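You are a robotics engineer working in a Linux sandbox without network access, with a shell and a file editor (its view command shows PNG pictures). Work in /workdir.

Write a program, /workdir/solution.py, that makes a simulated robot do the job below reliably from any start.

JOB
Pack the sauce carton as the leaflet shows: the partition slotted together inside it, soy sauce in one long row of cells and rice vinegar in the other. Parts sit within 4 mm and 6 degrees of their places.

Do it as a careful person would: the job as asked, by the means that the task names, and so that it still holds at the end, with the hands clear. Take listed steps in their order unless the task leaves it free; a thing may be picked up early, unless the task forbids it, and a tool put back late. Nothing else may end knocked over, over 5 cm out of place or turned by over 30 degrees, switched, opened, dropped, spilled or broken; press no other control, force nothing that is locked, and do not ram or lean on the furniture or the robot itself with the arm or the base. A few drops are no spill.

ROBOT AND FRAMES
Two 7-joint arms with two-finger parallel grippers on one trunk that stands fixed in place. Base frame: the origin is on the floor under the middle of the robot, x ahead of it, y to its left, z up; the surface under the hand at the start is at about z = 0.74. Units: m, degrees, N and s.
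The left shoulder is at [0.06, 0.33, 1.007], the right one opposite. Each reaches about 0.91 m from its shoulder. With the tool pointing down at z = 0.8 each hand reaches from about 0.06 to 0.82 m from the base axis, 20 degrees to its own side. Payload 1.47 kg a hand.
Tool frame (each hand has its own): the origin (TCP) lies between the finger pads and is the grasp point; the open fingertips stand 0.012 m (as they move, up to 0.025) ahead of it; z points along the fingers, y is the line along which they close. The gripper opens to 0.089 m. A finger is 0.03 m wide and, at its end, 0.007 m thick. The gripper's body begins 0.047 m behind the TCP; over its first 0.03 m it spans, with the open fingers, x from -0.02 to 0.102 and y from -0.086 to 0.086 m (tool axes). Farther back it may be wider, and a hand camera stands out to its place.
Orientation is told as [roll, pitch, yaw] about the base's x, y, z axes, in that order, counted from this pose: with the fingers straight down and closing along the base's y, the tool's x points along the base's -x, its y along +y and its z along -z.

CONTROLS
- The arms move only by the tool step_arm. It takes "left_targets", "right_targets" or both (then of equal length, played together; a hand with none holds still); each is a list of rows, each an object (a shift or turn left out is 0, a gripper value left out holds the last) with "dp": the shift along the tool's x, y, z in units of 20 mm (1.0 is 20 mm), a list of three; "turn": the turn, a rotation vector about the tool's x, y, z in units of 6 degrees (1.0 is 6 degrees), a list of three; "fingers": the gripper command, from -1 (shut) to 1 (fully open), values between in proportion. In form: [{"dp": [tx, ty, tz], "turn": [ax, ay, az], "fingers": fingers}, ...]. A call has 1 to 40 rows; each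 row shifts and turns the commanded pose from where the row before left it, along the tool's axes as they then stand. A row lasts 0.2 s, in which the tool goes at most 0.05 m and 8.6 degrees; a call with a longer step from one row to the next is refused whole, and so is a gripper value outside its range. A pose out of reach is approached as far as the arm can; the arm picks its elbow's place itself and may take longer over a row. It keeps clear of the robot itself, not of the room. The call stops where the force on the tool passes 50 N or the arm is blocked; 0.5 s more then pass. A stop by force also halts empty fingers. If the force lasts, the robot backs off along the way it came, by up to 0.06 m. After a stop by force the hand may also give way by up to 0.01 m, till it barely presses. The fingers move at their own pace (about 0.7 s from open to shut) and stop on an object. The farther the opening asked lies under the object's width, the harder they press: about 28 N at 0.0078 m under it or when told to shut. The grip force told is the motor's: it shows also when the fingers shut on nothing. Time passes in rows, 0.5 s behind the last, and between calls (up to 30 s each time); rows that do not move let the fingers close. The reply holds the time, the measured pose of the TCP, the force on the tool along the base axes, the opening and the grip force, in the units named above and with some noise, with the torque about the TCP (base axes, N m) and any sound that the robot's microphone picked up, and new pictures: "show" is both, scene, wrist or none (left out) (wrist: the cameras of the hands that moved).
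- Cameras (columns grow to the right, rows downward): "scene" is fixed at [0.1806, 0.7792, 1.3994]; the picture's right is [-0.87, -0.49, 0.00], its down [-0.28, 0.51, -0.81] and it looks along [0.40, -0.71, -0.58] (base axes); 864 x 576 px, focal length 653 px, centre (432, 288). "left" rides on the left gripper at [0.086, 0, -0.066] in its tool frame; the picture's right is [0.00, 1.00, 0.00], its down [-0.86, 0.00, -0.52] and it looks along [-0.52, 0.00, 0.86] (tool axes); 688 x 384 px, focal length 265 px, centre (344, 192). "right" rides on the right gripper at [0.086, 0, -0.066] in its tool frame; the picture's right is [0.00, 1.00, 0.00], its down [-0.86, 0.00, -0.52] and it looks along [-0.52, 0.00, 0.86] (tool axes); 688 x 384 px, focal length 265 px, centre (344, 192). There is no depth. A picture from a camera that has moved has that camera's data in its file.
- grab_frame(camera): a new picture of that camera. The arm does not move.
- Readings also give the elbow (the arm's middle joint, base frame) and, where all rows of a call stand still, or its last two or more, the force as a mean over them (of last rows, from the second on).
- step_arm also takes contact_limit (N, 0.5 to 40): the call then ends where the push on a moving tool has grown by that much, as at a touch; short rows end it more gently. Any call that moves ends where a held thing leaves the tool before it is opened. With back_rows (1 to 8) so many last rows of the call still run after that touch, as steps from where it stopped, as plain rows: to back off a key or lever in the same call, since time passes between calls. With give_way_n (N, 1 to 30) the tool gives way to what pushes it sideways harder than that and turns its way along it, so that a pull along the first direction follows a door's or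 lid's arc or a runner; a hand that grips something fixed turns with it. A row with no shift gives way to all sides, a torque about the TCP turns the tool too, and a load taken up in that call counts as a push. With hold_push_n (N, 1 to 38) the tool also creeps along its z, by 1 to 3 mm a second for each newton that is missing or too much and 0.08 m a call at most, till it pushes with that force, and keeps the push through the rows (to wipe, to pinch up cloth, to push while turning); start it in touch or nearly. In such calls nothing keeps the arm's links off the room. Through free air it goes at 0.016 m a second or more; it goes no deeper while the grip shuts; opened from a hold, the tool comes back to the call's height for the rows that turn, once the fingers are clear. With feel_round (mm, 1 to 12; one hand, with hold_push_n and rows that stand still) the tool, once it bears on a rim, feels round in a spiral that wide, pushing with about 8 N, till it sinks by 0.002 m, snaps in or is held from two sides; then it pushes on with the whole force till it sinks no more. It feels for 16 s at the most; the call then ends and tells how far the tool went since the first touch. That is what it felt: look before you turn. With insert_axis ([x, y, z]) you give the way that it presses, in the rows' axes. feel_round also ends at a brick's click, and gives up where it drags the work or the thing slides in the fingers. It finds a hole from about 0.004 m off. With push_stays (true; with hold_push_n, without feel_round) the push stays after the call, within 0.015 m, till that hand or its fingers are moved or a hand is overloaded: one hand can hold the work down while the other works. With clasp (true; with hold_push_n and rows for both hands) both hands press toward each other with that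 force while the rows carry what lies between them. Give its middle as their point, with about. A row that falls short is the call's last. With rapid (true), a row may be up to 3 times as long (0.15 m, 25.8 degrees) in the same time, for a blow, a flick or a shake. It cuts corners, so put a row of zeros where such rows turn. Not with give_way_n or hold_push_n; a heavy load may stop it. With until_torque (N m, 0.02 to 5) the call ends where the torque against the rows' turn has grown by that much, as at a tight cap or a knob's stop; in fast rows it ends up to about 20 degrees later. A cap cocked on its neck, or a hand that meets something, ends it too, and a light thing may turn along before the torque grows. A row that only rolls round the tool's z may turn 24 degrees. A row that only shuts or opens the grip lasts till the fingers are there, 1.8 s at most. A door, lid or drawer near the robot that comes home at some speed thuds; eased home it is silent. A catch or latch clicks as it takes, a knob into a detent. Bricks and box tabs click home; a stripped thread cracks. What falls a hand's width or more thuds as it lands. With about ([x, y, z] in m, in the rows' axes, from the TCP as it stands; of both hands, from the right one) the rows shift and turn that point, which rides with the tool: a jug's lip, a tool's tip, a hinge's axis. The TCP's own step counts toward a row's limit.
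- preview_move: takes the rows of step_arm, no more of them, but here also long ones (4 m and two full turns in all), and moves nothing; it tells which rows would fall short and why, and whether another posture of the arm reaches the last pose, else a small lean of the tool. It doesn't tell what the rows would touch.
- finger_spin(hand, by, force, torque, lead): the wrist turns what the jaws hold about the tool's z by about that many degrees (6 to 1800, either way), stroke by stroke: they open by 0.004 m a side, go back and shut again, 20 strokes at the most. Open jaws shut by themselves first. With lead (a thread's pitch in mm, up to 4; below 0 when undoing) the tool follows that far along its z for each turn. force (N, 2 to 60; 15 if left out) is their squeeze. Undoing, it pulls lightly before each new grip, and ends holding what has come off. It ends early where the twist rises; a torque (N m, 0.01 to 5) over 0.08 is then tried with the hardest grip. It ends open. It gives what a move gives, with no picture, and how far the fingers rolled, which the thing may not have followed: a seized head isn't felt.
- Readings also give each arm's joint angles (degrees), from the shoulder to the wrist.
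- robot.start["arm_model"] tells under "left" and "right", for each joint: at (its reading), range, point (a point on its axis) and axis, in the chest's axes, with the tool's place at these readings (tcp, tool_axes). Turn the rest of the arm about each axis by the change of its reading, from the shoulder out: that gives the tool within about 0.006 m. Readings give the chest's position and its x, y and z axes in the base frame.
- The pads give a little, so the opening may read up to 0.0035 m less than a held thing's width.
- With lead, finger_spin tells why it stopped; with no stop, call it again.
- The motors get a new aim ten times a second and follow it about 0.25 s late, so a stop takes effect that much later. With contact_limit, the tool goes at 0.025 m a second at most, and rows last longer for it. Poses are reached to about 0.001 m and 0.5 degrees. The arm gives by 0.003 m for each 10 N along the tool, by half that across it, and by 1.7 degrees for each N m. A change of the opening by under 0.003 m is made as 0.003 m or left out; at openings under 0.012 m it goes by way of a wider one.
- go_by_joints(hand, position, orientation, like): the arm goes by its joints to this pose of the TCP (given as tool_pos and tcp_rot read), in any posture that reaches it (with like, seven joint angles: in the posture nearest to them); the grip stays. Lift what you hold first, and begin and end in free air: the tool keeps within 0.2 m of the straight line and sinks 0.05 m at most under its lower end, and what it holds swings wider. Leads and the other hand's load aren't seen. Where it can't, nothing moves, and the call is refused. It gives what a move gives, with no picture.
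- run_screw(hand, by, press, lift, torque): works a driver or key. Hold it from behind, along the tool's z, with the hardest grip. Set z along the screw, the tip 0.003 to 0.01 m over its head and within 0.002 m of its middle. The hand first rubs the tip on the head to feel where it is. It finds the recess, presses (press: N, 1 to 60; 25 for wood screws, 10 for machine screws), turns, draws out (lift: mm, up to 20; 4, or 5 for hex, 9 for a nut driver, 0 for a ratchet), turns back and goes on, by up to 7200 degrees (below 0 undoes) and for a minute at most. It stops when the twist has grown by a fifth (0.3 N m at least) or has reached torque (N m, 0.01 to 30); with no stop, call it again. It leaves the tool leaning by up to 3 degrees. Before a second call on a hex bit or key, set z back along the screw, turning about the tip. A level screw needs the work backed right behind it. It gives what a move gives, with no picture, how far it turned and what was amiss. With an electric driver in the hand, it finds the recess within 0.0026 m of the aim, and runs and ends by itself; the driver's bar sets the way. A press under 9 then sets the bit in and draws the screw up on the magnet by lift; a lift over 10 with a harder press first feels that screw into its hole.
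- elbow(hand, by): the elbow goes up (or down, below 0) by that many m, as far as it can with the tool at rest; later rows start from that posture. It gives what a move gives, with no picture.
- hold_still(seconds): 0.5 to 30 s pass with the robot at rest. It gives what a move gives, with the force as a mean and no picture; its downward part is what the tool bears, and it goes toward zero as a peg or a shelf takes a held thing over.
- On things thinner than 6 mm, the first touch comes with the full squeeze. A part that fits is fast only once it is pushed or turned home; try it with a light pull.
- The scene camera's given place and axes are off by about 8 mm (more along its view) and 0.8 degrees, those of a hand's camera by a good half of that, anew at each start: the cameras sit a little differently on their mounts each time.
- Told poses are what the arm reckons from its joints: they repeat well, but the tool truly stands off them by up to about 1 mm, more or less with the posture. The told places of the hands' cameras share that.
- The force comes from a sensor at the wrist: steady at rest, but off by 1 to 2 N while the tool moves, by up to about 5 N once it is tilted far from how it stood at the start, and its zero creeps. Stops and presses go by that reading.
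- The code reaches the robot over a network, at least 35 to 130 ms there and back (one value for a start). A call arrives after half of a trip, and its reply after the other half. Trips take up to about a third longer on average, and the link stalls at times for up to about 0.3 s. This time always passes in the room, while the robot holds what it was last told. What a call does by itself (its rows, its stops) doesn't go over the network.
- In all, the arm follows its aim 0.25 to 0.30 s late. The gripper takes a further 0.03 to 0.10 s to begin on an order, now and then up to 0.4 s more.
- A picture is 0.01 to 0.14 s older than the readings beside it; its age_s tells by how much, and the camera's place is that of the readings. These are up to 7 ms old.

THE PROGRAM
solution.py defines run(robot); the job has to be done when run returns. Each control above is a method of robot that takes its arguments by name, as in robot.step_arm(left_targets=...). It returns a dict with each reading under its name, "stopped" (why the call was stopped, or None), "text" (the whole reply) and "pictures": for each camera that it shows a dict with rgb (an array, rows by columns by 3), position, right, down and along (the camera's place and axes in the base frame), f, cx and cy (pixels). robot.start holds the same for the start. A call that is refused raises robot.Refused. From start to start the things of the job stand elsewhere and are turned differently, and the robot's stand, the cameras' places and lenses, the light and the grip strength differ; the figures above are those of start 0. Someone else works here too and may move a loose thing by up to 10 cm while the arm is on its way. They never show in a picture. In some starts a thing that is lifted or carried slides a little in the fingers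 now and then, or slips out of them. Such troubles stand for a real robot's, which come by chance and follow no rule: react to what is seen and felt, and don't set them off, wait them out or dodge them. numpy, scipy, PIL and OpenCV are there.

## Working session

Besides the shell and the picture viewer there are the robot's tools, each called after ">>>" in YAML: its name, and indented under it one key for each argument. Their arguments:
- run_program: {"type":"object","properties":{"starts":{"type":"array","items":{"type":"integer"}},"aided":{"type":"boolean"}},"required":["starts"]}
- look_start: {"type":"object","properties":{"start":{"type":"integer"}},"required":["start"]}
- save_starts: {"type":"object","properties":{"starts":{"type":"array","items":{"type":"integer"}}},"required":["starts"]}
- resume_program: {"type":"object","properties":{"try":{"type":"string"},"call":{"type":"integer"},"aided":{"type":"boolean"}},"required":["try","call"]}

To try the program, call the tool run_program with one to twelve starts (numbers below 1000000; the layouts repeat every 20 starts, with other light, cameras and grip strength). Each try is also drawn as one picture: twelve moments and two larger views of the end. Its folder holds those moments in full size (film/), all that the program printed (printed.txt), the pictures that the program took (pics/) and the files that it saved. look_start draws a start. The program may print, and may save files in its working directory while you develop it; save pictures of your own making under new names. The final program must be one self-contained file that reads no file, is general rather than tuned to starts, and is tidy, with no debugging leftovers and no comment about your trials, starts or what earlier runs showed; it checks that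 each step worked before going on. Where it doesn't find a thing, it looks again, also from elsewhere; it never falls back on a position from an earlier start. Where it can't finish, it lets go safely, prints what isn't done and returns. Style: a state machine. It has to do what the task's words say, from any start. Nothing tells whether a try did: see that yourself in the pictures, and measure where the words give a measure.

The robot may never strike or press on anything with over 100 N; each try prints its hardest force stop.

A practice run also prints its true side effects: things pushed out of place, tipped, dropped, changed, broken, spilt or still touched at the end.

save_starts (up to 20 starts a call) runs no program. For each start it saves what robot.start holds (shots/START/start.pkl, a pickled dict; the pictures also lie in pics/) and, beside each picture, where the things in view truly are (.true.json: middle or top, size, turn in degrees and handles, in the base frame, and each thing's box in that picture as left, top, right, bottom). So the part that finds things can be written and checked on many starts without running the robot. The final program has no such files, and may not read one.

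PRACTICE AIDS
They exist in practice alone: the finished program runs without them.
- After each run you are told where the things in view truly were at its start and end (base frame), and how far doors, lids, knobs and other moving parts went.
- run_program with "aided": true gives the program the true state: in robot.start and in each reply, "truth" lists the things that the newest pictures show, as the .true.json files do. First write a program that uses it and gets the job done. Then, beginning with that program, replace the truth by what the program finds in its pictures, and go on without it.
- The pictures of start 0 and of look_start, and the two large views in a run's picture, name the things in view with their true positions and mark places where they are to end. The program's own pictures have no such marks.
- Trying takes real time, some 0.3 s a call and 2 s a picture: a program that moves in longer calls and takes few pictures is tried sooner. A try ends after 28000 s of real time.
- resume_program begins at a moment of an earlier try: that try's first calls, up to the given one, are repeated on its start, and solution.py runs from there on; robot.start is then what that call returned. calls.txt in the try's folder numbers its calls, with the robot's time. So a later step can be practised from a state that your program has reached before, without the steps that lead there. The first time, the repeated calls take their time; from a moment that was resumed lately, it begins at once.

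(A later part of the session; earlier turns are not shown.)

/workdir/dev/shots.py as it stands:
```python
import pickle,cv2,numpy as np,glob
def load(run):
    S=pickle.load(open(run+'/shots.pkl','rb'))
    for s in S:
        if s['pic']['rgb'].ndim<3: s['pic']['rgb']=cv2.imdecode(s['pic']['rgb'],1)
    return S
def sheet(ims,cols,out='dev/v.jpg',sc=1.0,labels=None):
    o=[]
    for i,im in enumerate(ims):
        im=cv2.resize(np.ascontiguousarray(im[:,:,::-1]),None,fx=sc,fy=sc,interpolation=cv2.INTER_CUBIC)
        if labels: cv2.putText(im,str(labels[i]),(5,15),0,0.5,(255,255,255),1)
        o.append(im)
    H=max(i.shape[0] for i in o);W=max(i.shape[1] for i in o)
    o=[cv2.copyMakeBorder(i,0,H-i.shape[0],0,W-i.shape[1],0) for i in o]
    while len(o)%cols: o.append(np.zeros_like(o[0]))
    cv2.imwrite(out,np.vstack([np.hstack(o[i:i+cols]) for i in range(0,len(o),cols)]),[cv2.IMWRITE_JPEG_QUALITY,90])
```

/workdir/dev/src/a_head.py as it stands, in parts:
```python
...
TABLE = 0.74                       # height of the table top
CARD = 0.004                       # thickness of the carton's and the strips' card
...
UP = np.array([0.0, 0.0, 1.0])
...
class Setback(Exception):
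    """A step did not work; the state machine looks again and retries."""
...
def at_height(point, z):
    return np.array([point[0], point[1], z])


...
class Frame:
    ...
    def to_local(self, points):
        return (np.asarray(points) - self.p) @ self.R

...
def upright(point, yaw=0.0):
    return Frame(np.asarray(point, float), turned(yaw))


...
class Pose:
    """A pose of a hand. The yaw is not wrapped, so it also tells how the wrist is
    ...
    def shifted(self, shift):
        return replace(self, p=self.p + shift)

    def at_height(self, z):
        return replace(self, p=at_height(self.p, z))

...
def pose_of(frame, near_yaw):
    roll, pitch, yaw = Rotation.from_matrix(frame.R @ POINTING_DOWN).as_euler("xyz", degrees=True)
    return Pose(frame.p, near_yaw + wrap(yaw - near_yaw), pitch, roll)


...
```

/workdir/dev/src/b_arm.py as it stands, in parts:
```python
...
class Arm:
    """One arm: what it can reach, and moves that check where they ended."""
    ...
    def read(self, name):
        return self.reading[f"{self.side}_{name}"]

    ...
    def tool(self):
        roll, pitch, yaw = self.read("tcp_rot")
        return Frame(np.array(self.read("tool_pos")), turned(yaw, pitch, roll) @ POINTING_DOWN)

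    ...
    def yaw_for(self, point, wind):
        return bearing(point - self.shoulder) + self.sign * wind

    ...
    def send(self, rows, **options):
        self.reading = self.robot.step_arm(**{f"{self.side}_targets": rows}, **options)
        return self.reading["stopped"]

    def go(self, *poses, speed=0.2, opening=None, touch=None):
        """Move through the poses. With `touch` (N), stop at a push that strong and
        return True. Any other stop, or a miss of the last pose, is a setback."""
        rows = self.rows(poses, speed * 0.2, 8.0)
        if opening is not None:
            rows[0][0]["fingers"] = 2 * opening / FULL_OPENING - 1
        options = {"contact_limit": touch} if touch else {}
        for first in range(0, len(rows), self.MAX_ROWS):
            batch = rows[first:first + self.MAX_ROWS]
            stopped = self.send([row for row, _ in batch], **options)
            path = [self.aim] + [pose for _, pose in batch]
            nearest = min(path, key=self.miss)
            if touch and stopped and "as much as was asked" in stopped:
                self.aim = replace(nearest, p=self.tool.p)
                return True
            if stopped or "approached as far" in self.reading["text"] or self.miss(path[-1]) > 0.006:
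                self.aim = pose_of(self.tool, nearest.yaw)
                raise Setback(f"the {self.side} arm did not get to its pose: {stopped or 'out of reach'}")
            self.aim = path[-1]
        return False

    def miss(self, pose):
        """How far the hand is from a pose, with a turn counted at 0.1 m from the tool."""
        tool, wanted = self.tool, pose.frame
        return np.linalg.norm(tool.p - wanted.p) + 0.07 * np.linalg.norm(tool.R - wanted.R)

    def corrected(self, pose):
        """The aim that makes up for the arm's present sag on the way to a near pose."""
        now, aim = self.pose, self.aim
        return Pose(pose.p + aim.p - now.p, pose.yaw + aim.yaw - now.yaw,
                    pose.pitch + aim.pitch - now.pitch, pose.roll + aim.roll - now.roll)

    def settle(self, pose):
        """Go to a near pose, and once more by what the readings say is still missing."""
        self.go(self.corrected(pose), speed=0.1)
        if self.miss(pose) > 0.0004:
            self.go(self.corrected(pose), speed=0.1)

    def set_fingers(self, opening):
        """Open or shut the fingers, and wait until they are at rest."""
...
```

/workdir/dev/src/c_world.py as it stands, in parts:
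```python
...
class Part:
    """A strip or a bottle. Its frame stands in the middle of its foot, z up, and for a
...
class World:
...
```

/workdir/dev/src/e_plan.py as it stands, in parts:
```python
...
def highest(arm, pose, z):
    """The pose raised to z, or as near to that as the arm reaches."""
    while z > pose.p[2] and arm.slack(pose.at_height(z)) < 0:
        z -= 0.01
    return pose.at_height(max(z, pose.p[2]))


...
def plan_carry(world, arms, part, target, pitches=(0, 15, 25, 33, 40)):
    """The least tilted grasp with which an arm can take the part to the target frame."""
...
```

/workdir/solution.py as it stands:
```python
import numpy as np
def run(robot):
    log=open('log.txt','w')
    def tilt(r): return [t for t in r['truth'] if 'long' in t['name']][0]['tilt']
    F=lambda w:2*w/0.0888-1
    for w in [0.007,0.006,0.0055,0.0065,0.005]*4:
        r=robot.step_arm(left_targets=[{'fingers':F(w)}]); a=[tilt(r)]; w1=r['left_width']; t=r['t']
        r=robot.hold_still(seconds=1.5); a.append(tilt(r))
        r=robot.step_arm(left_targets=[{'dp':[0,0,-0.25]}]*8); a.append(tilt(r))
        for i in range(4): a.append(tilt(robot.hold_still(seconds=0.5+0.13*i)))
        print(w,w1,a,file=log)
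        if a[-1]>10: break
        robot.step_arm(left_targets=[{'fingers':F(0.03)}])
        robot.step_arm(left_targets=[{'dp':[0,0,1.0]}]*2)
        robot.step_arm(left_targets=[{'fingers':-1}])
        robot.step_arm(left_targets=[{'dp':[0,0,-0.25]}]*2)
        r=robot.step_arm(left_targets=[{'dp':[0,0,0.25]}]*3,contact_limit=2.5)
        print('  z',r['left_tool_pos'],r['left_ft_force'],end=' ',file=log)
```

View /workdir/dev/v.jpg

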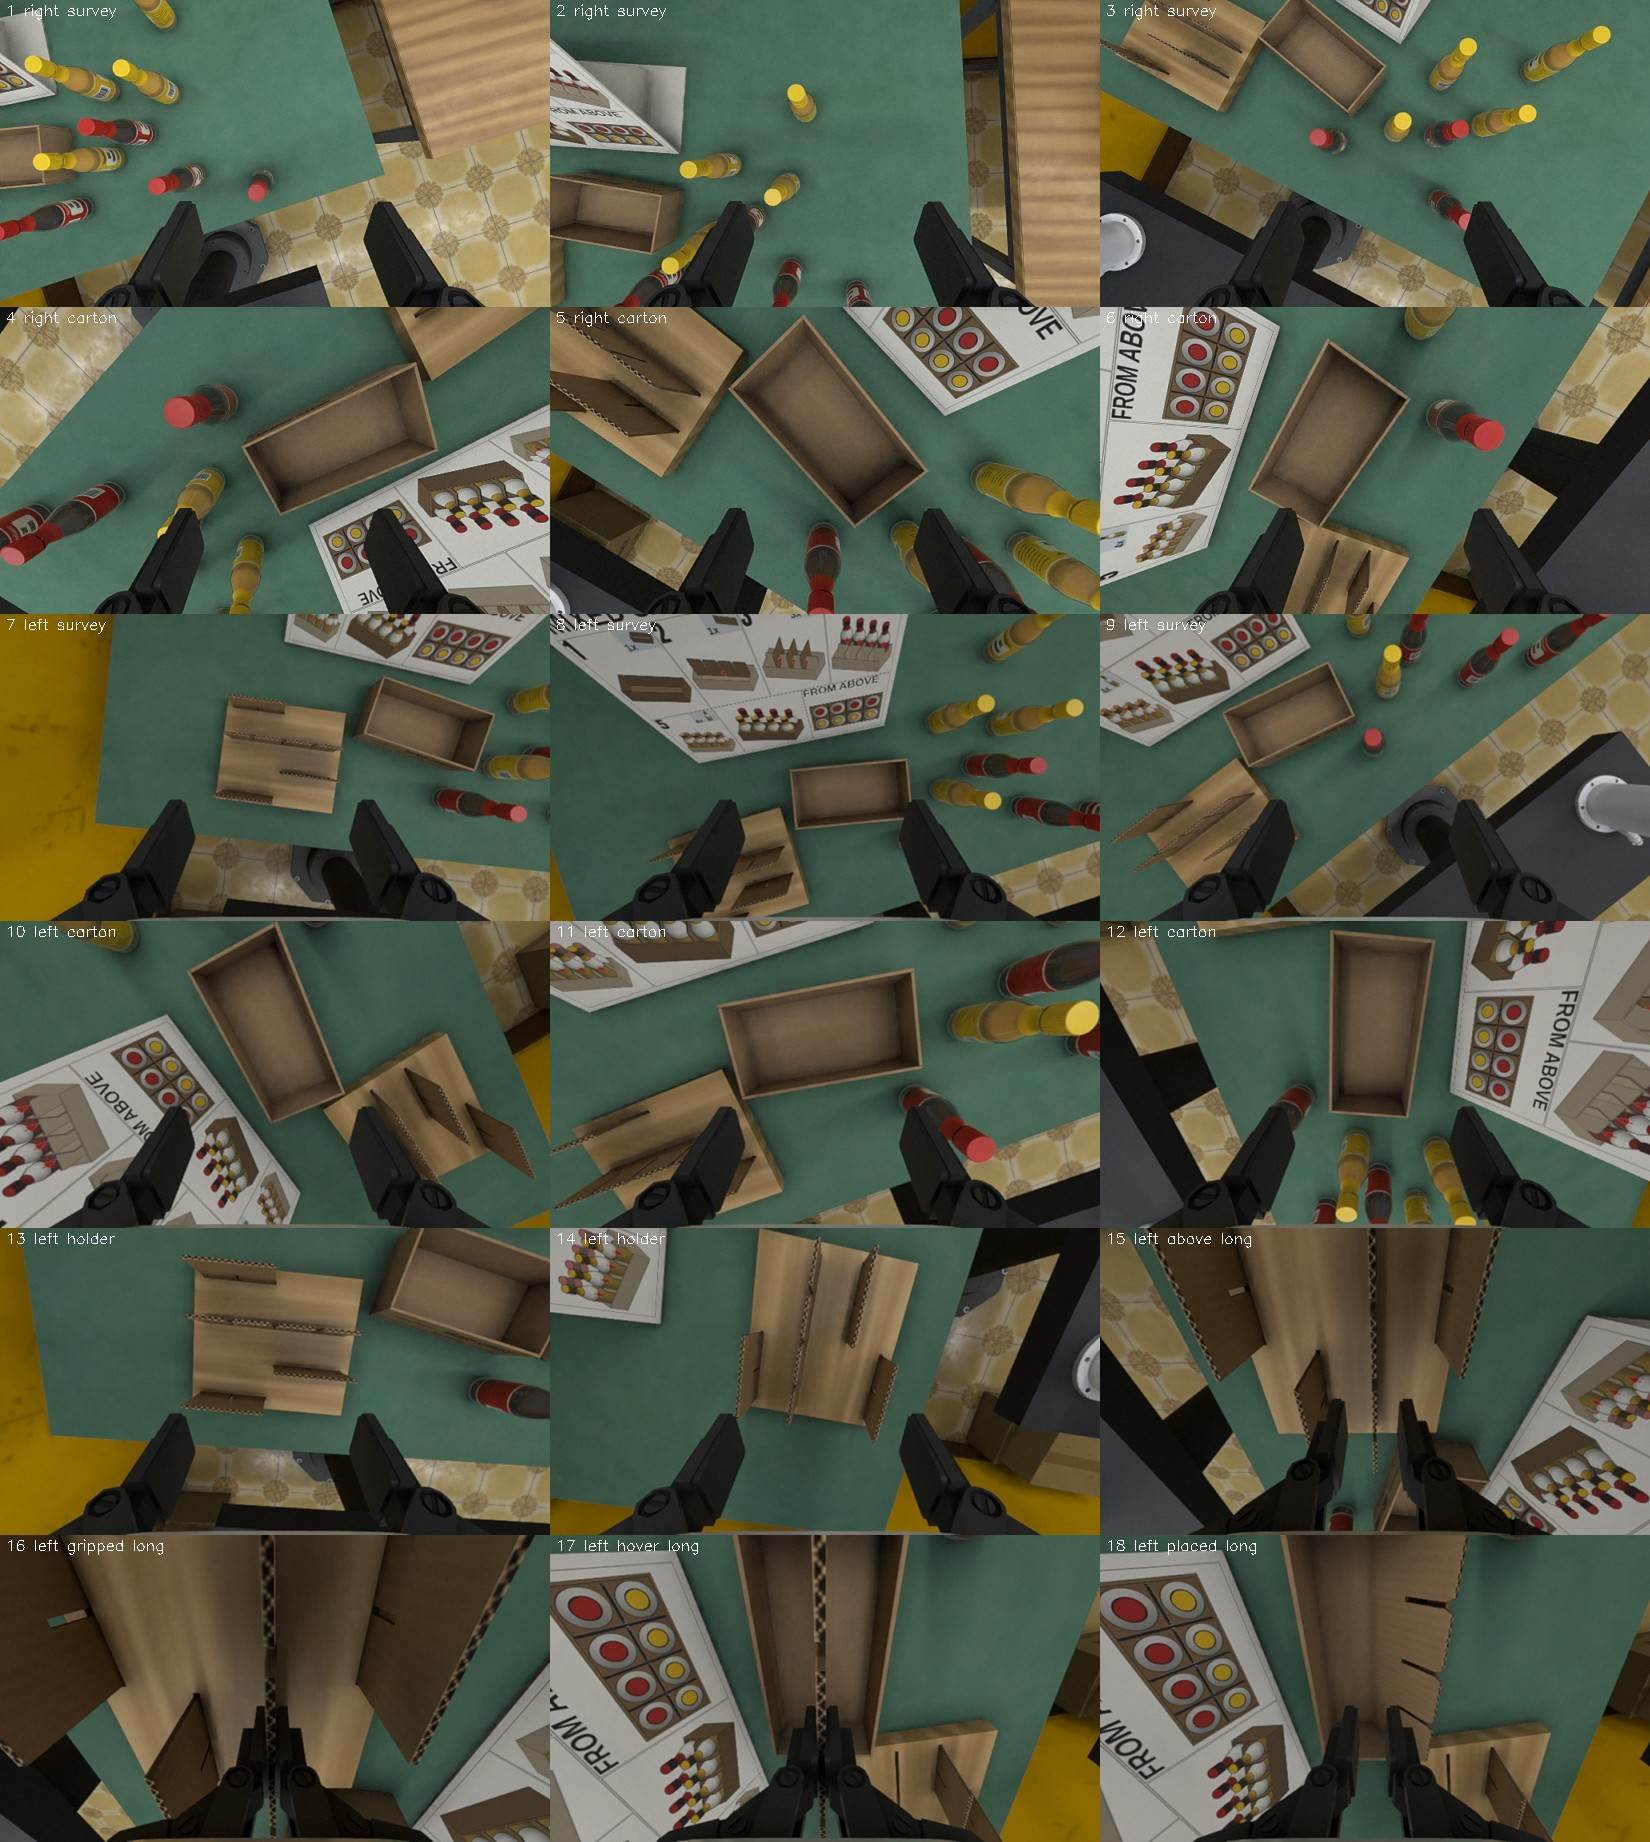

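```bash
cd /workdir; cat runs/010_start1/log.txt; python - <<'E'
import pickle
s=pickle.load(open('shots/1/start.pkl','rb'))
print(s.keys())
import json
print(json.dumps(json.load(open([f for f in __import__('glob').glob('shots/1/pics/*scene.true.json')][0])))[:1200])
E
python - <<'E'
import re
s=open('/workdir/dev/src/b_arm.py').read()
old=s[s.index("            if stopped or \"approached as far\""):s.index("            self.aim = path[-1]\n        return False")]
new='''            if not stopped and self.miss(path[-1]) > 0.004:
                stopped = self.send([{}, {}])
            if stopped or self.miss(path[-1]) > 0.006:
                self.aim = pose_of(self.tool, nearest.yaw)
                raise Setback(f"the {self.side} arm did not get to its pose: {stopped or 'out of reach'}")
            if "approached as far" in self.reading["text"]:
                path[-1] = pose_of(self.tool, path[-1].yaw)
'''
open('/workdir/dev/src/b_arm.py','w').write(s.replace(old,new))
E
cat > dev/exp_release.py <<'E'

def run(robot):
    L=Arm(robot,'left'); log=open('log.txt','w')
    def P(*a,**k): print(*a,file=log,flush=True,**k)
    rng=np.random.default_rng(1)
    def T(name,r=None): return [t for t in (r or L.reading)['truth'] if name in t['name']][0]
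    def frame(t): return upright(np.array(t['centre'])-t['size'][2]/2*UP,t['yaw'])
    p=np.array([0.45,0.22,1.12]); L.go(Pose(p,L.yaw_for(p,180),25)); r=robot.grab_frame(camera='left')
    C=frame(T('carton',r)); S=frame(T('long',r))
    W=World(carton=C,holder=frame(T('holder',r))); part=Part('long',S); W.parts=[part]
    plan=plan_carry(W,[L],part,C@upright([0,0,CARD]))
    L.go(plan.pick.shifted(0.07*UP),opening=0.03); L.go(L.corrected(plan.pick),touch=8); L.set_fingers(0)
    L.go(plan.pick.shifted(0.05*UP),speed=0.05); L.go(highest(L,L.aim,0.97),highest(L,plan.place,0.97),plan.place.shifted(0.08*UP))
    robot.grab_frame(camera='left')
    L.settle(plan.place.shifted(0.07*UP)); place=plan.place
    P('pitch',place.pitch)
    def tilts(n=4):
        out=[]
        for i in range(n):
            L.reading=robot.hold_still(seconds=0.5+0.07*i); out.append(T('long')['tilt'])
        return out
    for k in range(24):
        method=('A','B','C')[k%3]
        hit=L.go(L.corrected(place.shifted(-0.008*UP)),touch=2.5); f=L.read('ft_force'); z=L.tool.p[2]
        if method=='C': L.go(L.aim.shifted(0.0008*UP),speed=0.02)
        p0=L.tool.p
        L.set_fingers({'A':0.007,'B':0.009,'C':0.007}[method]); w=L.opening; a=tilts(3); sh=np.round(L.tool.to_local(p0)*1e3,1)
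        L.set_fingers(0.03); b=tilts(3)
        if b[-1]<10: L.go(L.aim.shifted(0.04*UP),speed=0.08)
        c=tilts(2)
        P(k,method,hit,np.round(f,1),z,'w',w,'shift',sh,a,b,c)
        C=frame(T('carton'))
        if c[-1]>10:
            L.go(L.aim.at_height(0.875),speed=0.08)
            t=T('long'); loc=C.to_local(t['centre']); side=np.sign(loc[1]); n=C.R[:,1]*side
            P('   fell',np.round(loc*1e3,1),t)
            q=replace(place,p=at_height(C.p+0.036*n,0.875))
            L.go(q,opening=0.0888); L.go(q.at_height(TABLE+0.066+0.0135),touch=3)
            for s,w in ((0.024,0.0888),(0.012,0.07),(0.0,0.05),(0,0.03),(0,0.012)):
                L.go(replace(place,p=at_height(C.p+s*n,0.828)),opening=w,speed=0.03)
                t=T('long'); P('   scoop',s,w,t['tilt'],np.round(C.to_local(t['centre'])*1e3,1),np.round(frame(T('carton')).p-C.p,3))
        else:
            q=replace(place,p=at_height(frame(T('long')).p,0.826)); L.go(q,touch=5)
        L.set_fingers(0); P('   regrip',L.opening,T('long')['tilt'],file=None) if False else None
        L.go(L.aim.shifted(0.012*UP),speed=0.04)
        C=frame(T('carton'))
        place=replace(place,p=at_height(C.p+rng.normal(0,0.0004,3),0.826),roll=rng.normal(0,0.3))
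        L.go(L.corrected(place.shifted(0.012*UP)),speed=0.05)
E
cat dev/src/a_head.py dev/src/b_arm.py dev/src/c_world.py dev/src/e_plan.py dev/exp_release.py > solution.py; python -c "import solution"
```

```text
0.007 0.0073 [1, 0, 40, 40, 40, 40, 40]
dict_keys(['stopped', 'text', 't', 'left_tool_pos', 'left_tcp_rot', 'left_ft_force', 'left_moment', 'left_width', 'left_grasp_force', 'left_joint angles', 'left_elbow', 'right_tool_pos', 'right_tcp_rot', 'right_ft_force', 'right_moment', 'right_width', 'right_grasp_force', 'right_joint angles', 'right_elbow', 'chest position', 'chest axes', 'pictures', 'arm_model'])
{"time_s": 0.0, "things": [{"name": "open sauce carton", "centre": [0.627, 0.09, 0.773], "size": [0.229, 0.117, 0.066], "yaw": 77.0, "tilt": 0, "foot_top_z": [0.74, 0.806], "box": [328, 247, 457, 356]}, {"name": "long partition strip", "centre": [0.562, 0.368, 0.795], "size": [0.219, 0.004, 0.09], "yaw": -92.0, "tilt": 0, "foot_top_z": [0.75, 0.84], "box": [239, 204, 297, 278]}, {"name": "short partition strip", "centre": [0.5, 0.311, 0.795], "size": [0.107, 0.004, 0.09], "yaw": -92.0, "tilt": 0, "foot_top_z": [0.75, 0.84], "box": [230, 225, 263, 288]}, {"name": "short partition strip", "centre": [0.629, 0.424, 0.795], "size": [0.107, 0.004, 0.09], "yaw": -92.0, "tilt": 0, "foot_top_z": [0.75, 0.84], "box": [272, 197, 302, 251]}, {"name": "short partition strip", "centre": [0.449, 0.429, 0.795], "size": [0.107, 0.004, 0.09], "yaw": -92.0, "tilt": 0, "foot_top_z": [0.75, 0.84], "box": [175, 215, 204, 274]}, {"name": "soy sauce bottle", "centre": [0.482, -0.005, 0.815], "size": [0.048, 0.048, 0.15], "yaw": 28.0, "tilt": 0, "foot_top_z": [0.74, 0.89], "box": [314, 259, 355, 377]}, {"name": "soy sauce bottle", "centre": [0.472, -0.266, 0.815], "size": [0.048, 0.048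, 0.15], "yaw": -9.0,
```

>>> run_program:
  starts: [1,2]
  aided: true

```text
start 1: the program ran to its end; ended at 660 s after 547 calls; force stops 0; side effects: none; picture: runs/011_start1/film.png
truly, at the start (base frame, m): open sauce carton middle [0.627, 0.09, 0.773], turned 77.0 degrees; long partition strip middle [0.562, 0.368, 0.795], turned -92.0 degrees; short partition strip middle [0.5, 0.311, 0.795], turned -92.0 degrees; short partition strip middle [0.629, 0.424, 0.795], turned -92.0 degrees; short partition strip middle [0.449, 0.429, 0.795], turned -92.0 degrees; soy sauce bottle middle [0.482, -0.005, 0.815], turned 28.0 degrees; soy sauce bottle middle [0.472, -0.266, 0.815], turned -9.0 degrees; soy sauce bottle middle [0.593, -0.191, 0.815], turned 25.0 degrees; soy sauce bottle middle [0.415, -0.407, 0.815], turned 141.0 degrees; rice vinegar bottle middle [0.563, -0.108, 0.815], turned 3.0 degrees; rice vinegar bottle middle [0.818, -0.315, 0.815], turned 178.0 degrees; rice vinegar bottle middle [0.661, -0.271, 0.815], turned 98.0 degrees; rice vinegar bottle middle [0.71, -0.144, 0.815], turned 57.0 degrees; strip holder middle [0.537, 0.368, 0.753], turned -92.0 degrees
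truly, at the end (base frame, m): open sauce carton middle [0.627, 0.09, 0.773], turned 77.0 degrees; long partition strip middle [0.635, 0.087, 0.746], turned 77.0 degrees; short partition strip middle [0.5, 0.311, 0.795], turned -92.0 degrees; short partition strip middle [0.629, 0.424, 0.795], turned -92.0 degrees; short partition strip middle [0.449, 0.429, 0.795], turned -92.0 degrees; soy sauce bottle middle [0.482, -0.005, 0.815], turned 28.0 degrees; soy sauce bottle middle [0.472, -0.266, 0.815], turned -9.0 degrees; soy sauce bottle middle [0.593, -0.191, 0.815], turned 25.0 degrees; soy sauce bottle middle [0.415, -0.407, 0.815], turned 141.0 degrees; rice vinegar bottle middle [0.563, -0.108, 0.815], turned 3.0 degrees; rice vinegar bottle middle [0.818, -0.315, 0.815], turned 178.0 degrees; rice vinegar bottle middle [0.661, -0.271, 0.815], turned 98.0 degrees; rice vinegar bottle middle [0.71, -0.144, 0.815], turned 57.0 degrees; leaflet middle [0.86, 0.166, 0.873], turned -97.0 degrees; strip holder middle [0.537, 0.368, 0.753], turned -92.0 degrees

start 2: the program ran to its end; ended at 703 s after 547 calls; force stops 0; side effects: none; picture: runs/011_start2/film.png
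truly, at the start (base frame, m): open sauce carton middle [0.39, -0.095, 0.773], turned -143.0 degrees; long partition strip middle [0.522, 0.229, 0.795], turned -75.0 degrees; short partition strip middle [0.478, 0.158, 0.795], turned -75.0 degrees; short partition strip middle [0.57, 0.302, 0.795], turned -75.0 degrees; short partition strip middle [0.396, 0.256, 0.795], turned -75.0 degrees; soy sauce bottle middle [0.565, -0.191, 0.815], turned 21.0 degrees; soy sauce bottle middle [0.518, -0.345, 0.815], turned -8.0 degrees; soy sauce bottle middle [0.353, -0.499, 0.815], turned -174.0 degrees; soy sauce bottle middle [0.41, -0.327, 0.815], turned -170.0 degrees; rice vinegar bottle middle [0.651, -0.332, 0.815], turned -94.0 degrees; rice vinegar bottle middle [0.427, -0.526, 0.815], turned -91.0 degrees; rice vinegar bottle middle [0.571, -0.49, 0.815], turned 61.0 degrees; rice vinegar bottle middle [0.296, -0.343, 0.815], turned 146.0 degrees; strip holder middle [0.497, 0.223, 0.753], turned -75.0 degrees
truly, at the end (base frame, m): open sauce carton middle [0.39, -0.095, 0.773], turned -143.0 degrees; long partition strip middle [0.386, -0.088, 0.746], turned 37.0 degrees; short partition strip middle [0.478, 0.158, 0.795], turned -75.0 degrees; short partition strip middle [0.57, 0.302, 0.795], turned -75.0 degrees; short partition strip middle [0.396, 0.256, 0.795], turned -75.0 degrees; soy sauce bottle middle [0.565, -0.191, 0.815], turned 21.0 degrees; soy sauce bottle middle [0.518, -0.345, 0.815], turned -8.0 degrees; soy sauce bottle middle [0.353, -0.499, 0.815], turned -174.0 degrees; soy sauce bottle middle [0.41, -0.327, 0.815], turned -170.0 degrees; rice vinegar bottle middle [0.651, -0.332, 0.815], turned -94.0 degrees; rice vinegar bottle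 middle [0.427, -0.526, 0.815], turned -91.0 degrees; rice vinegar bottle middle [0.571, -0.49, 0.815], turned 61.0 degrees; rice vinegar bottle middle [0.296, -0.343, 0.815], turned 146.0 degrees; strip holder middle [0.497, 0.223, 0.753], turned -75.0 degrees; leaflet middle [0.795, -0.084, 0.873], turned -92.0 degrees
```

```bash
cd /workdir; head -c 5000 runs/011_start1/log.txt; echo ......; head -c 4000 runs/011_start2/log.txt
```

```text
pitch 0
0 A True [0.2 0.2 1. ] 0.8357 w 0.0073 shift [0. 0. 0.] [0, 1, 1] [9, 9, 9] [40, 40]
   fell [ -0.3 -29.8  39. ] {'name': 'long partition strip', 'centre': [0.656, 0.083, 0.779], 'size': [0.219, 0.004, 0.09], 'yaw': 77.0, 'tilt': 40, 'foot_top_z': [0.744, 0.815]}
   scoop 0.024 0.0888 40 [ -0.3 -29.8  39. ] [0. 0. 0.]
   scoop 0.012 0.07 90 [-1.1 -8.5  6. ] [0. 0. 0.]
   scoop 0.0 0.05 90 [-1.1 -8.5  6. ] [0. 0. 0.]
   scoop 0 0.03 90 [-1.1 -8.5  6. ] [0. 0. 0.]
   scoop 0 0.012 90 [-1.1 -8.5  6. ] [0. 0. 0.]
1 B False [0.1 0.3 0.5] 0.818 w 0.0099 shift [0.  0.  0.1] [90, 90, 90] [90, 90, 90] [90, 90]
   fell [-1.1 -8.5  6. ] {'name': 'long partition strip', 'centre': [0.635, 0.087, 0.746], 'size': [0.219, 0.004, 0.09], 'yaw': 77.0, 'tilt': 90, 'foot_top_z': [0.744, 0.748]}
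   scoop 0.024 0.0888 90 [-1.1 -8.5  6. ] [0. 0. 0.]
   scoop 0.012 0.07 90 [-1.1 -8.5  6. ] [0. 0. 0.]
   scoop 0.0 0.05 90 [-1.1 -8.5  6. ] [0. 0. 0.]
   scoop 0 0.03 90 [-1.1 -8.5  6. ] [0. 0. 0.]
   scoop 0 0.012 90 [-1.1 -8.5  6. ] [0. 0. 0.]
2 C False [0.2 0.4 0.3] 0.8177 w 0.0079 shift [0. 0. 0.] [90, 90, 90] [90, 90, 90] [90, 90]
   fell [-1.1 -8.5  6. ] {'name': 'long partition strip', 'centre': [0.635, 0.087, 0.746], 'size': [0.219, 0.004, 0.09], 'yaw': 77.0, 'tilt': 90, 'foot_top_z': [0.744, 0.748]}
   scoop 0.024 0.0888 90 [-1.1 -8.5  6. ] [0. 0. 0.]
   scoop 0.012 0.07 90 [-1.1 -8.5  6. ] [0. 0. 0.]
   scoop 0.0 0.05 90 [-1.1 -8.5  6. ] [0. 0. 0.]
   scoop 0 0.03 90 [-1.1 -8.5  6. ] [0. 0. 0.]
   scoop 0 0.012 90 [-1.1 -8.5  6. ] [0. 0. 0.]
3 A False [0.4 0.3 0.5] 0.8186 w 0.0079 shift [-0.2 -0.1 -0.1] [90, 90, 90] [90, 90, 90] [90, 90]
   fell [-1.1 -8.5  6. ] {'name': 'long partition strip', 'centre': [0.635, 0.087, 0.746], 'size': [0.219, 0.004, 0.09], 'yaw': 77.0, 'tilt': 90, 'foot_top_z': [0.744, 0.748]}
   scoop 0.024 0.0888 90 [-1.1 -8.5  6. ] [0. 0. 0.]
   scoop 0.012 0.07 90 [-1.1 -8.5  6. ] [0. 0. 0.]
   scoop 0.0 0.05 90 [-1.1 -8.5  6. ] [0. 0. 0.]
   scoop 0 0.03 90 [-1.1 -8.5  6. ] [0. 0. 0.]
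   scoop 0 0.012 90 [-1.1 -8.5  6. ] [0. 0. 0.]
4 B False [0.3 0.3 0.1] 0.8178 w 0.0099 shift [-0.2 -0.1 -0.1] [90, 90, 90] [90, 90, 90] [90, 90]
   fell [-1.1 -8.5  6. ] {'name': 'long partition strip', 'centre': [0.635, 0.087, 0.746], 'size': [0.219, 0.004, 0.09], 'yaw': 77.0, 'tilt': 90, 'foot_top_z': [0.744, 0.748]}
   scoop 0.024 0.0888 90 [-1.1 -8.5  6. ] [0. 0. 0.]
   scoop 0.012 0.07 90 [-1.1 -8.5  6. ] [0. 0. 0.]
   scoop 0.0 0.05 90 [-1.1 -8.5  6. ] [0. 0. 0.]
   scoop 0 0.03 90 [-1.1 -8.5  6. ] [0. 0. 0.]
   scoop 0 0.012 90 [-1.1 -8.5  6. ] [0. 0. 0.]
5 C False [0.4 0.3 0.5] 0.8184 w 0.0079 shift [0. 0. 0.] [90, 90, 90] [90, 90, 90] [90, 90]
   fell [-1.1 -8.5  6. ] {'name': 'long partition strip', 'centre': [0.635, 0.087, 0.746], 'size': [0.219, 0.004, 0.09], 'yaw': 77.0, 'tilt': 90, 'foot_top_z': [0.744, 0.748]}
   scoop 0.024 0.0888 90 [-1.1 -8.5  6. ] [0. 0. 0.]
   scoop 0.012 0.07 90 [-1.1 -8.5  6. ] [0. 0. 0.]
   scoop 0.0 0.05 90 [-1.1 -8.5  6. ] [0. 0. 0.]
   scoop 0 0.03 90 [-1.1 -8.5  6. ] [0. 0. 0.]
   scoop 0 0.012 90 [-1.1 -8.5  6. ] [0. 0. 0.]
6 A False [0.2 0.1 0.3] 0.8182 w 0.0079 shift [ 0.1 -0.   0.1] [90, 90, 90] [90, 90, 90] [90, 90]
   fell [-1.1 -8.5  6. ] {'name': 'long partition strip', 'centre': [0.635, 0.087, 0.746], 'size': [0.219, 0.004, 0.09], 'yaw': 77.0, 'tilt': 90, 'foot_top_z': [0.744, 0.748]}
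   scoop 0.024 0.0888 90 [-1.1 -8.5  6. ] [0. 0. 0.]
   scoop 0.012 0.07 90 [-1.1 -8.5  6. ] [0. 0. 0.]
   scoop 0.0 0.05 90 [-1.1 -8.5  6. ] [0. 0. 0.]
   scoop 0 0.03 90 [-1.1 -8.5  6. ] [0. 0. 0.]
   scoop 0 0.012 90 [-1.1 -8.5  6. ] [0. 0. 0.]
7 B False [0.5 0.1 0.4] 0.818 w 0.0099 shift [-0.  -0.1 -0.1] [90, 90, 90] [90, 90, 90] [90, 90]
   fell [-1.1 -8.5  6. ] {'name': 'long partition strip', 'centre': [0.635, 0.087, 0.746], 'size': [0.219, 0.004, 0.09], 'yaw': 77.0, 'tilt': 90, 'foot_top_z': [0.744, 0.748]}
   scoop 0.024 0.0888 90 [-1.1 -8.5  6. ] [0. 0. 0.]
   scoop 0.012 0.07 90 [-1.1 -8.5  6. ] [0. 0. 0.]
   scoop 0.0 0.05 90 [-1.1 -8.5  6. ] [0. 0. 0.]
   scoop 0 0.03 90 [-1.1 -8.5  6. ] [0. 0. 0.]
   scoop 0 0.012 90 [-1.1 -8.5  6. ] [0. 0. 0.]
8 C False [0.5 0.  0.4] 0.8185 w 0.0079 shift [0.  0.1 0.1] [90, 90, 90] [90, 90, 90] [90, 90]
   fell [-1.1 -8.5  6. ] {'name': 'long partition strip', 'centre': [0.635, 0.087, 0.746], 'size': [0.219, 0.004, 0.09], 'yaw': 77.0, 'tilt': 90, 'foot_top_z': [0.744, 0.748]}
   scoop 0.024 0.0888 90 [-1.1 -8.5  6. ] [0. 0. 0.]
   scoop 0.012 0.07 90 [-1.1 -8.5  6. ] [0. 0. 0.]
   scoop 0.0 0.05 90 [-1.1 -8.5  6. ] [0. 0. 0.]
   scoop 0 0.03 90 [-1.1 -8.5  6. ] [0. 0. 0.]
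   scoop 0 0.012 90 [-1.1 -8.5  6. ] [0. 0. 0.]
9 A False [0.1 0.1 0.3] 0.8173 w 0.0079 shift [-0.1 -0.1 -0. ] [90, 90, 90] [90, 90, 90] [90, 90]
   fell [-1.1 -8.5  6. ] {'name': 'long partition strip', 'centre': [0.635, 0.087, 0.746], 'size': [0.219, 0.004, 0.09], 'yaw': 77.0, 'tilt': 90, 'foot_top_z': [0.744, 0.748]}
   scoop 0.024 0.0888 90 [-1.1 -8.5  6. ] [0. 0......
pitch 0
0 A True [-0.2  0.   0.7] 0.8307 w 0.0072 shift [-0.  -0.3  0. ] [1, 1, 1] [9, 9, 9] [40, 40]
   fell [ -0.9 -29.4  39. ] {'name': 'long partition strip', 'centre': [0.373, -0.071, 0.779], 'size': [0.219, 0.004, 0.09], 'yaw': 37.0, 'tilt': 40, 'foot_top_z': [0.744, 0.815]}
   scoop 0.024 0.0888 40 [ -0.9 -29.4  39. ] [0. 0. 0.]
   scoop 0.012 0.07 46 [ -0.5 -22.2  36. ] [0. 0. 0.]
   scoop 0.0 0.05 46 [ -0.5 -22.2  36. ] [0. 0. 0.]
   scoop 0 0.03 46 [ -0.5 -22.2  36. ] [0. 0. 0.]
   scoop 0 0.012 46 [ -0.5 -22.2  36. ] [0. 0. 0.]
1 B False [-0.2 -0.1  0.3] 0.8169 w 0.0099 shift [-0.1  0.1  0.1] [46, 46, 46] [46, 46, 46] [46, 46]
   fell [ -0.5 -22.2  36. ] {'name': 'long partition strip', 'centre': [0.377, -0.077, 0.776], 'size': [0.219, 0.004, 0.09], 'yaw': 37.0, 'tilt': 46, 'foot_top_z': [0.744, 0.809]}
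   scoop 0.024 0.0888 46 [ -0.5 -22.2  36. ] [0. 0. 0.]
   scoop 0.012 0.07 46 [ -0.6 -20.8  36. ] [0. 0. 0.]
   scoop 0.0 0.05 46 [ -0.6 -20.8  36. ] [0. 0. 0.]
   scoop 0 0.03 46 [ -0.6 -20.8  36. ] [0. 0. 0.]
   scoop 0 0.012 46 [ -0.6 -20.8  36. ] [0. 0. 0.]
2 C False [-0.3 -0.2  0.1] 0.8179 w 0.0081 shift [-0.  -0.1 -0. ] [46, 46, 46] [46, 46, 46] [46, 46]
   fell [ -0.6 -20.8  36. ] {'name': 'long partition strip', 'centre': [0.378, -0.078, 0.776], 'size': [0.219, 0.004, 0.09], 'yaw': 37.0, 'tilt': 46, 'foot_top_z': [0.744, 0.809]}
   scoop 0.024 0.0888 46 [ -0.6 -20.8  36. ] [0. 0. 0.]
   scoop 0.012 0.07 46 [ -0.6 -20.8  36. ] [0. 0. 0.]
   scoop 0.0 0.05 46 [ -0.6 -20.8  36. ] [0. 0. 0.]
   scoop 0 0.03 46 [ -0.6 -20.8  36. ] [0. 0. 0.]
   scoop 0 0.012 46 [ -0.6 -20.8  36. ] [0. 0. 0.]
3 A False [-0.5 -0.2  0.2] 0.8183 w 0.0081 shift [ 0.6 -0.9 -0.3] [46, 46, 46] [46, 46, 46] [46, 46]
   fell [ -0.6 -20.8  36. ] {'name': 'long partition strip', 'centre': [0.378, -0.078, 0.776], 'size': [0.219, 0.004, 0.09], 'yaw': 37.0, 'tilt': 46, 'foot_top_z': [0.744, 0.809]}
   scoop 0.024 0.0888 46 [ -0.6 -20.8  36. ] [0. 0. 0.]
   scoop 0.012 0.07 46 [ -0.6 -20.8  36. ] [0. 0. 0.]
   scoop 0.0 0.05 46 [ -0.6 -20.8  36. ] [0. 0. 0.]
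   scoop 0 0.03 46 [ -0.6 -20.8  36. ] [0. 0. 0.]
   scoop 0 0.012 46 [ -0.6 -20.8  36. ] [0. 0. 0.]
4 B False [-0.1  0.   0.5] 0.8182 w 0.0099 shift [ 0.1  0.3 -0.2] [46, 46, 46] [46, 46, 46] [46, 46]
   fell [ -0.6 -20.8  36. ] {'name': 'long partition strip', 'centre': [0.378, -0.078, 0.776], 'size': [0.219, 0.004, 0.09], 'yaw': 37.0, 'tilt': 46, 'foot_top_z': [0.744, 0.809]}
   scoop 0.024 0.0888 46 [ -0.6 -20.8  36. ] [0. 0. 0.]
   scoop 0.012 0.07 46 [ -0.6 -20.8  36. ] [0. 0. 0.]
   scoop 0.0 0.05 46 [ -0.6 -20.8  36. ] [0. 0. 0.]
   scoop 0 0.03 46 [ -0.6 -20.8  36. ] [0. 0. 0.]
   scoop 0 0.012 46 [ -0.6 -20.8  36. ] [0. 0. 0.]
5 C False [-0.5 -0.1  0.4] 0.8182 w 0.0081 shift [ 0.  -0.4  0.3] [46, 46, 46] [46, 46, 46] [46, 46]
   fell [ -0.6 -20.8  36. ] {'name': 'long partition strip', 'centre': [0.378, -0.078, 0.776], 'size': [0.219, 0.004, 0.09], 'yaw': 37.0, 'tilt': 46, 'foot_top_z': [0.744, 0.809]}
   scoop 0.024 0.0888 46 [ -0.6 -20.8  36. ] [0. 0. 0.]
   scoop 0.012 0.07 46 [ -0.6 -20.8  36. ] [0. 0. 0.]
   scoop 0.0 0.05 46 [ -0.6 -20.8  36. ] [0. 0. 0.]
   scoop 0 0.03 46 [ -0.6 -20.8  36. ] [0. 0. 0.]
   scoop 0 0.012 46 [ -0.6 -20.8  36. ] [0. 0. 0.]
6 A False [-0.5 -0.2  0.1] 0.8181 w 0.0081 shift [-0.1 -0.2  0.1] [46, 46, 46] [46, 46, 46] [46, 46]
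   fell [ -0.6 -20.8  36. ] {'name': 'long partition strip', 'centre': [0.378, -0.078, 0.776], 'size': [0.219, 0.004, 0.09], 'yaw': 37.0, 'tilt': 46, 'foot_top_z': [0.744, 0.809]}
   scoop 0.024 0.0888 46 [ -0.6 -20.8  36. ] [0. 0. 0.]
   scoop 0.012 0.07 46 [ -0.6 -20.8  36. ] [0. 0. 0.]
   scoop 0.0 0.05 46 [ -0.6 -20.8  36. ] [0. 0. 0.]
   scoop 0 0.03 46 [ -0.6 -20.8  36. ] [0. 0. 0.]
   scoop 0 0.012 46 [ -0.6 -20.8  36. ] [0. 0. 0.]
7 B False [-0.6 -0.1  0.2] 0.818 w 0.0099 shift [ 0.6 -1.   0.3] [46, 46, 46] [46, 46, 46] [46, 46]
   fell [ -0.6 -20.8  36. ] {'name': 'long partition strip', 'centre': [0.378, -0.078, 0.77
```

```bash
cd /workdir; head -30 runs/011_start2/calls.txt | cut -c1-200; head -24 runs/011_start1/calls.txt | cut -c1-160; cat > solution.py <<'E'
import numpy as np, pickle
def run(robot):
    log=open('log.txt','w'); ims=[]
    def T(r): return [t for t in r['truth'] if 'long' in t['name']][0]
    F=lambda w:2*w/0.0888-1
    def snap(tag,n=1):
        for i in range(n):
            r=robot.grab_frame(camera='left'); ims.append((tag,r.get('t'),r['pictures']['left']['rgb'])); print(tag,r.get('t'),T(r),file=log)
    r=robot.hold_still(seconds=0.5); print(r['text'],file=log)
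    snap('held')
    r=robot.step_arm(left_targets=[{'fingers':F(0.007)}]); print(r['left_tool_pos'],r['left_tcp_rot'],file=log); snap('7',5)
    robot.hold_still(seconds=3); snap('7b',3)
    r=robot.step_arm(left_targets=[{'fingers':F(0.0125)}]); snap('12',6)
    robot.hold_still(seconds=3); snap('12b',3)
    pickle.dump(ims,open('ims.pkl','wb'))
E
```

```text
1 4.8 s step_arm
2 5.0 s grab_frame
3 7.5 s step_arm
4 10.9 s step_arm
5 12.2 s step_arm
6 13.9 s step_arm
7 18.3 s step_arm
8 18.5 s grab_frame
9 19.4 s step_arm
10 20.2 s step_arm
11 23.9 s step_arm
12 25.4 s step_arm
13 26.5 s hold_still
14 27.7 s hold_still
15 29.0 s hold_still
16 30.0 s step_arm
17 31.2 s hold_still
18 32.4 s hold_still
19 33.6 s hold_still
20 34.9 s step_arm
21 36.1 s hold_still
22 37.3 s hold_still
23 38.2 s step_arm
24 39.6 s step_arm
25 42.5 s step_arm
26 43.8 s step_arm
27 45.0 s step_arm
28 46.1 s step_arm
29 47.2 s step_arm
30 48.3 s step_arm
1 4.8 s step_arm
2 4.9 s grab_frame
3 8.3 s step_arm
4 11.7 s step_arm
5 12.9 s step_arm
6 14.5 s step_arm
7 20.9 s step_arm
8 21.0 s grab_frame
9 21.8 s step_arm
10 22.6 s step_arm
11 26.0 s step_arm
12 27.4 s step_arm
13 28.4 s hold_still
14 29.6 s hold_still
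15 30.7 s hold_still
16 31.7 s step_arm
17 32.8 s hold_still
18 34.0 s hold_still
19 35.1 s hold_still
20 36.3 s step_arm
21 37.4 s hold_still
22 38.5 s hold_still
23 39.3 s step_arm
24 40.3 s step_arm
```

>>> resume_program:
  try: "011_start2"
  call: 11
  aided: true

```text
start 2: the program ran to its end; ended at 38 s after 23 calls; force stops 0; side effects: none; picture: runs/012_start2/film.png
truly, at the start (base frame, m): open sauce carton middle [0.39, -0.095, 0.773], turned -143.0 degrees; long partition strip middle [0.522, 0.229, 0.795], turned -75.0 degrees; short partition strip middle [0.478, 0.158, 0.795], turned -75.0 degrees; short partition strip middle [0.57, 0.302, 0.795], turned -75.0 degrees; short partition strip middle [0.396, 0.256, 0.795], turned -75.0 degrees; soy sauce bottle middle [0.565, -0.191, 0.815], turned 21.0 degrees; soy sauce bottle middle [0.518, -0.345, 0.815], turned -8.0 degrees; soy sauce bottle middle [0.353, -0.499, 0.815], turned -174.0 degrees; soy sauce bottle middle [0.41, -0.327, 0.815], turned -170.0 degrees; rice vinegar bottle middle [0.651, -0.332, 0.815], turned -94.0 degrees; rice vinegar bottle middle [0.427, -0.526, 0.815], turned -91.0 degrees; rice vinegar bottle middle [0.571, -0.49, 0.815], turned 61.0 degrees; rice vinegar bottle middle [0.296, -0.343, 0.815], turned 146.0 degrees; strip holder middle [0.497, 0.223, 0.753], turned -75.0 degrees
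truly, at the end (base frame, m): open sauce carton middle [0.39, -0.095, 0.773], turned -143.0 degrees; long partition strip middle [0.39, -0.094, 0.789], turned 37.0 degrees; short partition strip middle [0.478, 0.158, 0.795], turned -75.0 degrees; short partition strip middle [0.57, 0.302, 0.795], turned -75.0 degrees; short partition strip middle [0.396, 0.256, 0.795], turned -75.0 degrees; soy sauce bottle middle [0.565, -0.191, 0.815], turned 21.0 degrees; soy sauce bottle middle [0.518, -0.345, 0.815], turned -8.0 degrees; soy sauce bottle middle [0.353, -0.499, 0.815], turned -174.0 degrees; soy sauce bottle middle [0.41, -0.327, 0.815], turned -170.0 degrees; rice vinegar bottle middle [0.651, -0.332, 0.815], turned -94.0 degrees; rice vinegar bottle middle [0.427, -0.526, 0.815], turned -91.0 degrees; rice vinegar bottle middle [0.571, -0.49, 0.815], turned 61.0 degrees; rice vinegar bottle middle [0.296, -0.343, 0.815], turned 146.0 degrees; strip holder middle [0.497, 0.223, 0.753], turned -75.0 degrees; leaflet middle [0.795, -0.084, 0.873], turned -92.0 degrees
```

```bash
cd /workdir; cut -c1-170 runs/012_start2/log.txt | sed "s/'name': 'long partition strip', //; s/'size': \[0.219, 0.004, 0.09\], //"; python - <<'E'
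import pickle,sys; sys.path.insert(0,'dev')
from shots import *
I=pickle.load(open('runs/012_start2/ims.pkl','rb'))
sheet([im[:330,304:384] for _,_,im in I],18,sc=1.3,labels=[f"{t}" for t,_,_ in I])
E
```

```text
t: 25.1
left_tool_pos: [0.3904, -0.0949, 0.8307]
left_tcp_rot: [-0.2, 0.0, -142.7]
left_ft_force: [-0.3, -0.2, 0.2]
left_mean force: [-0.33, -0.21, 0.43]
left_moment: [0.03, -0.04, 0.01]
left_width: 0.0039
left_grasp_force: 26.0
left_joint angles: [34.4, 23.9, 19.3, 110.7, -10.5, 47.3, 96.7]
left_elbow: [0.1851, 0.2231, 1.255]
right_tool_pos: [0.4293, -0.3732, 1.0141]
right_tcp_rot: [0.0, 0.0, 0.0]
right_ft_force: [0.1, -0.1, -0.2]
right_mean force: [0.26, 0.02, -0.13]
right_moment: [0.02, 0.02, 0.02]
right_width: 0.0888
right_grasp_force: 0.0
right_joint angles: [-56.5, -28.7, 41.4, 128.9, 19.3, 74.3, 155.8]
right_elbow: [0.03, -0.2219, 1.283]
chest position: [-0.0002, -0.0, 1.0069]
chest axes: [[1.0, 0.0, 0.0], [0.0, 1.0, 0.0], [0.0, 0.0, 1.0]]
held None {'centre': [0.391, -0.094, 0.789], 'yaw': 37.0, 'tilt': 0, 'foot_top_z': [0.744, 0.834]}
[0.3904, -0.0949, 0.8307] [-0.2, 0.0, -142.6]
7 None {'centre': [0.391, -0.094, 0.789], 'yaw': 37.0, 'tilt': 0, 'foot_top_z': [0.744, 0.834]}
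7 None {'centre': [0.391, -0.094, 0.789], 'yaw': 37.0, 'tilt': 0, 'foot_top_z': [0.744, 0.834]}
7 None {'centre': [0.39, -0.094, 0.789], 'yaw': 37.0, 'tilt': 0, 'foot_top_z': [0.744, 0.834]}
7 None {'centre': [0.391, -0.094, 0.789], 'yaw': 37.0, 'tilt': 0, 'foot_top_z': [0.744, 0.834]}
7 None {'centre': [0.39, -0.094, 0.789], 'yaw': 37.0, 'tilt': 0, 'foot_top_z': [0.744, 0.834]}
7b None {'centre': [0.39, -0.094, 0.789], 'yaw': 37.0, 'tilt': 0, 'foot_top_z': [0.744, 0.834]}
7b None {'centre': [0.39, -0.094, 0.789], 'yaw': 37.0, 'tilt': 0, 'foot_top_z': [0.744, 0.834]}
7b None {'centre': [0.39, -0.094, 0.789], 'yaw': 37.0, 'tilt': 0, 'foot_top_z': [0.744, 0.834]}
12 None {'centre': [0.39, -0.094, 0.789], 'yaw': 37.0, 'tilt': 0, 'foot_top_z': [0.744, 0.834]}
12 None {'centre': [0.39, -0.094, 0.789], 'yaw': 37.0, 'tilt': 0, 'foot_top_z': [0.744, 0.834]}
12 None {'centre': [0.39, -0.094, 0.789], 'yaw': 37.0, 'tilt': 0, 'foot_top_z': [0.744, 0.834]}
12 None {'centre': [0.39, -0.094, 0.789], 'yaw': 37.0, 'tilt': 0, 'foot_top_z': [0.744, 0.834]}
12 None {'centre': [0.39, -0.094, 0.789], 'yaw': 37.0, 'tilt': 0, 'foot_top_z': [0.744, 0.834]}
12 None {'centre': [0.39, -0.094, 0.789], 'yaw': 37.0, 'tilt': 0, 'foot_top_z': [0.744, 0.834]}
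12b None {'centre': [0.39, -0.094, 0.789], 'yaw': 37.0, 'tilt': 0, 'foot_top_z': [0.744, 0.834]}
12b None {'centre': [0.39, -0.094, 0.789], 'yaw': 37.0, 'tilt': 0, 'foot_top_z': [0.744, 0.834]}
12b None {'centre': [0.39, -0.094, 0.789], 'yaw': 37.0, 'tilt': 0, 'foot_top_z': [0.744, 0.834]}
```

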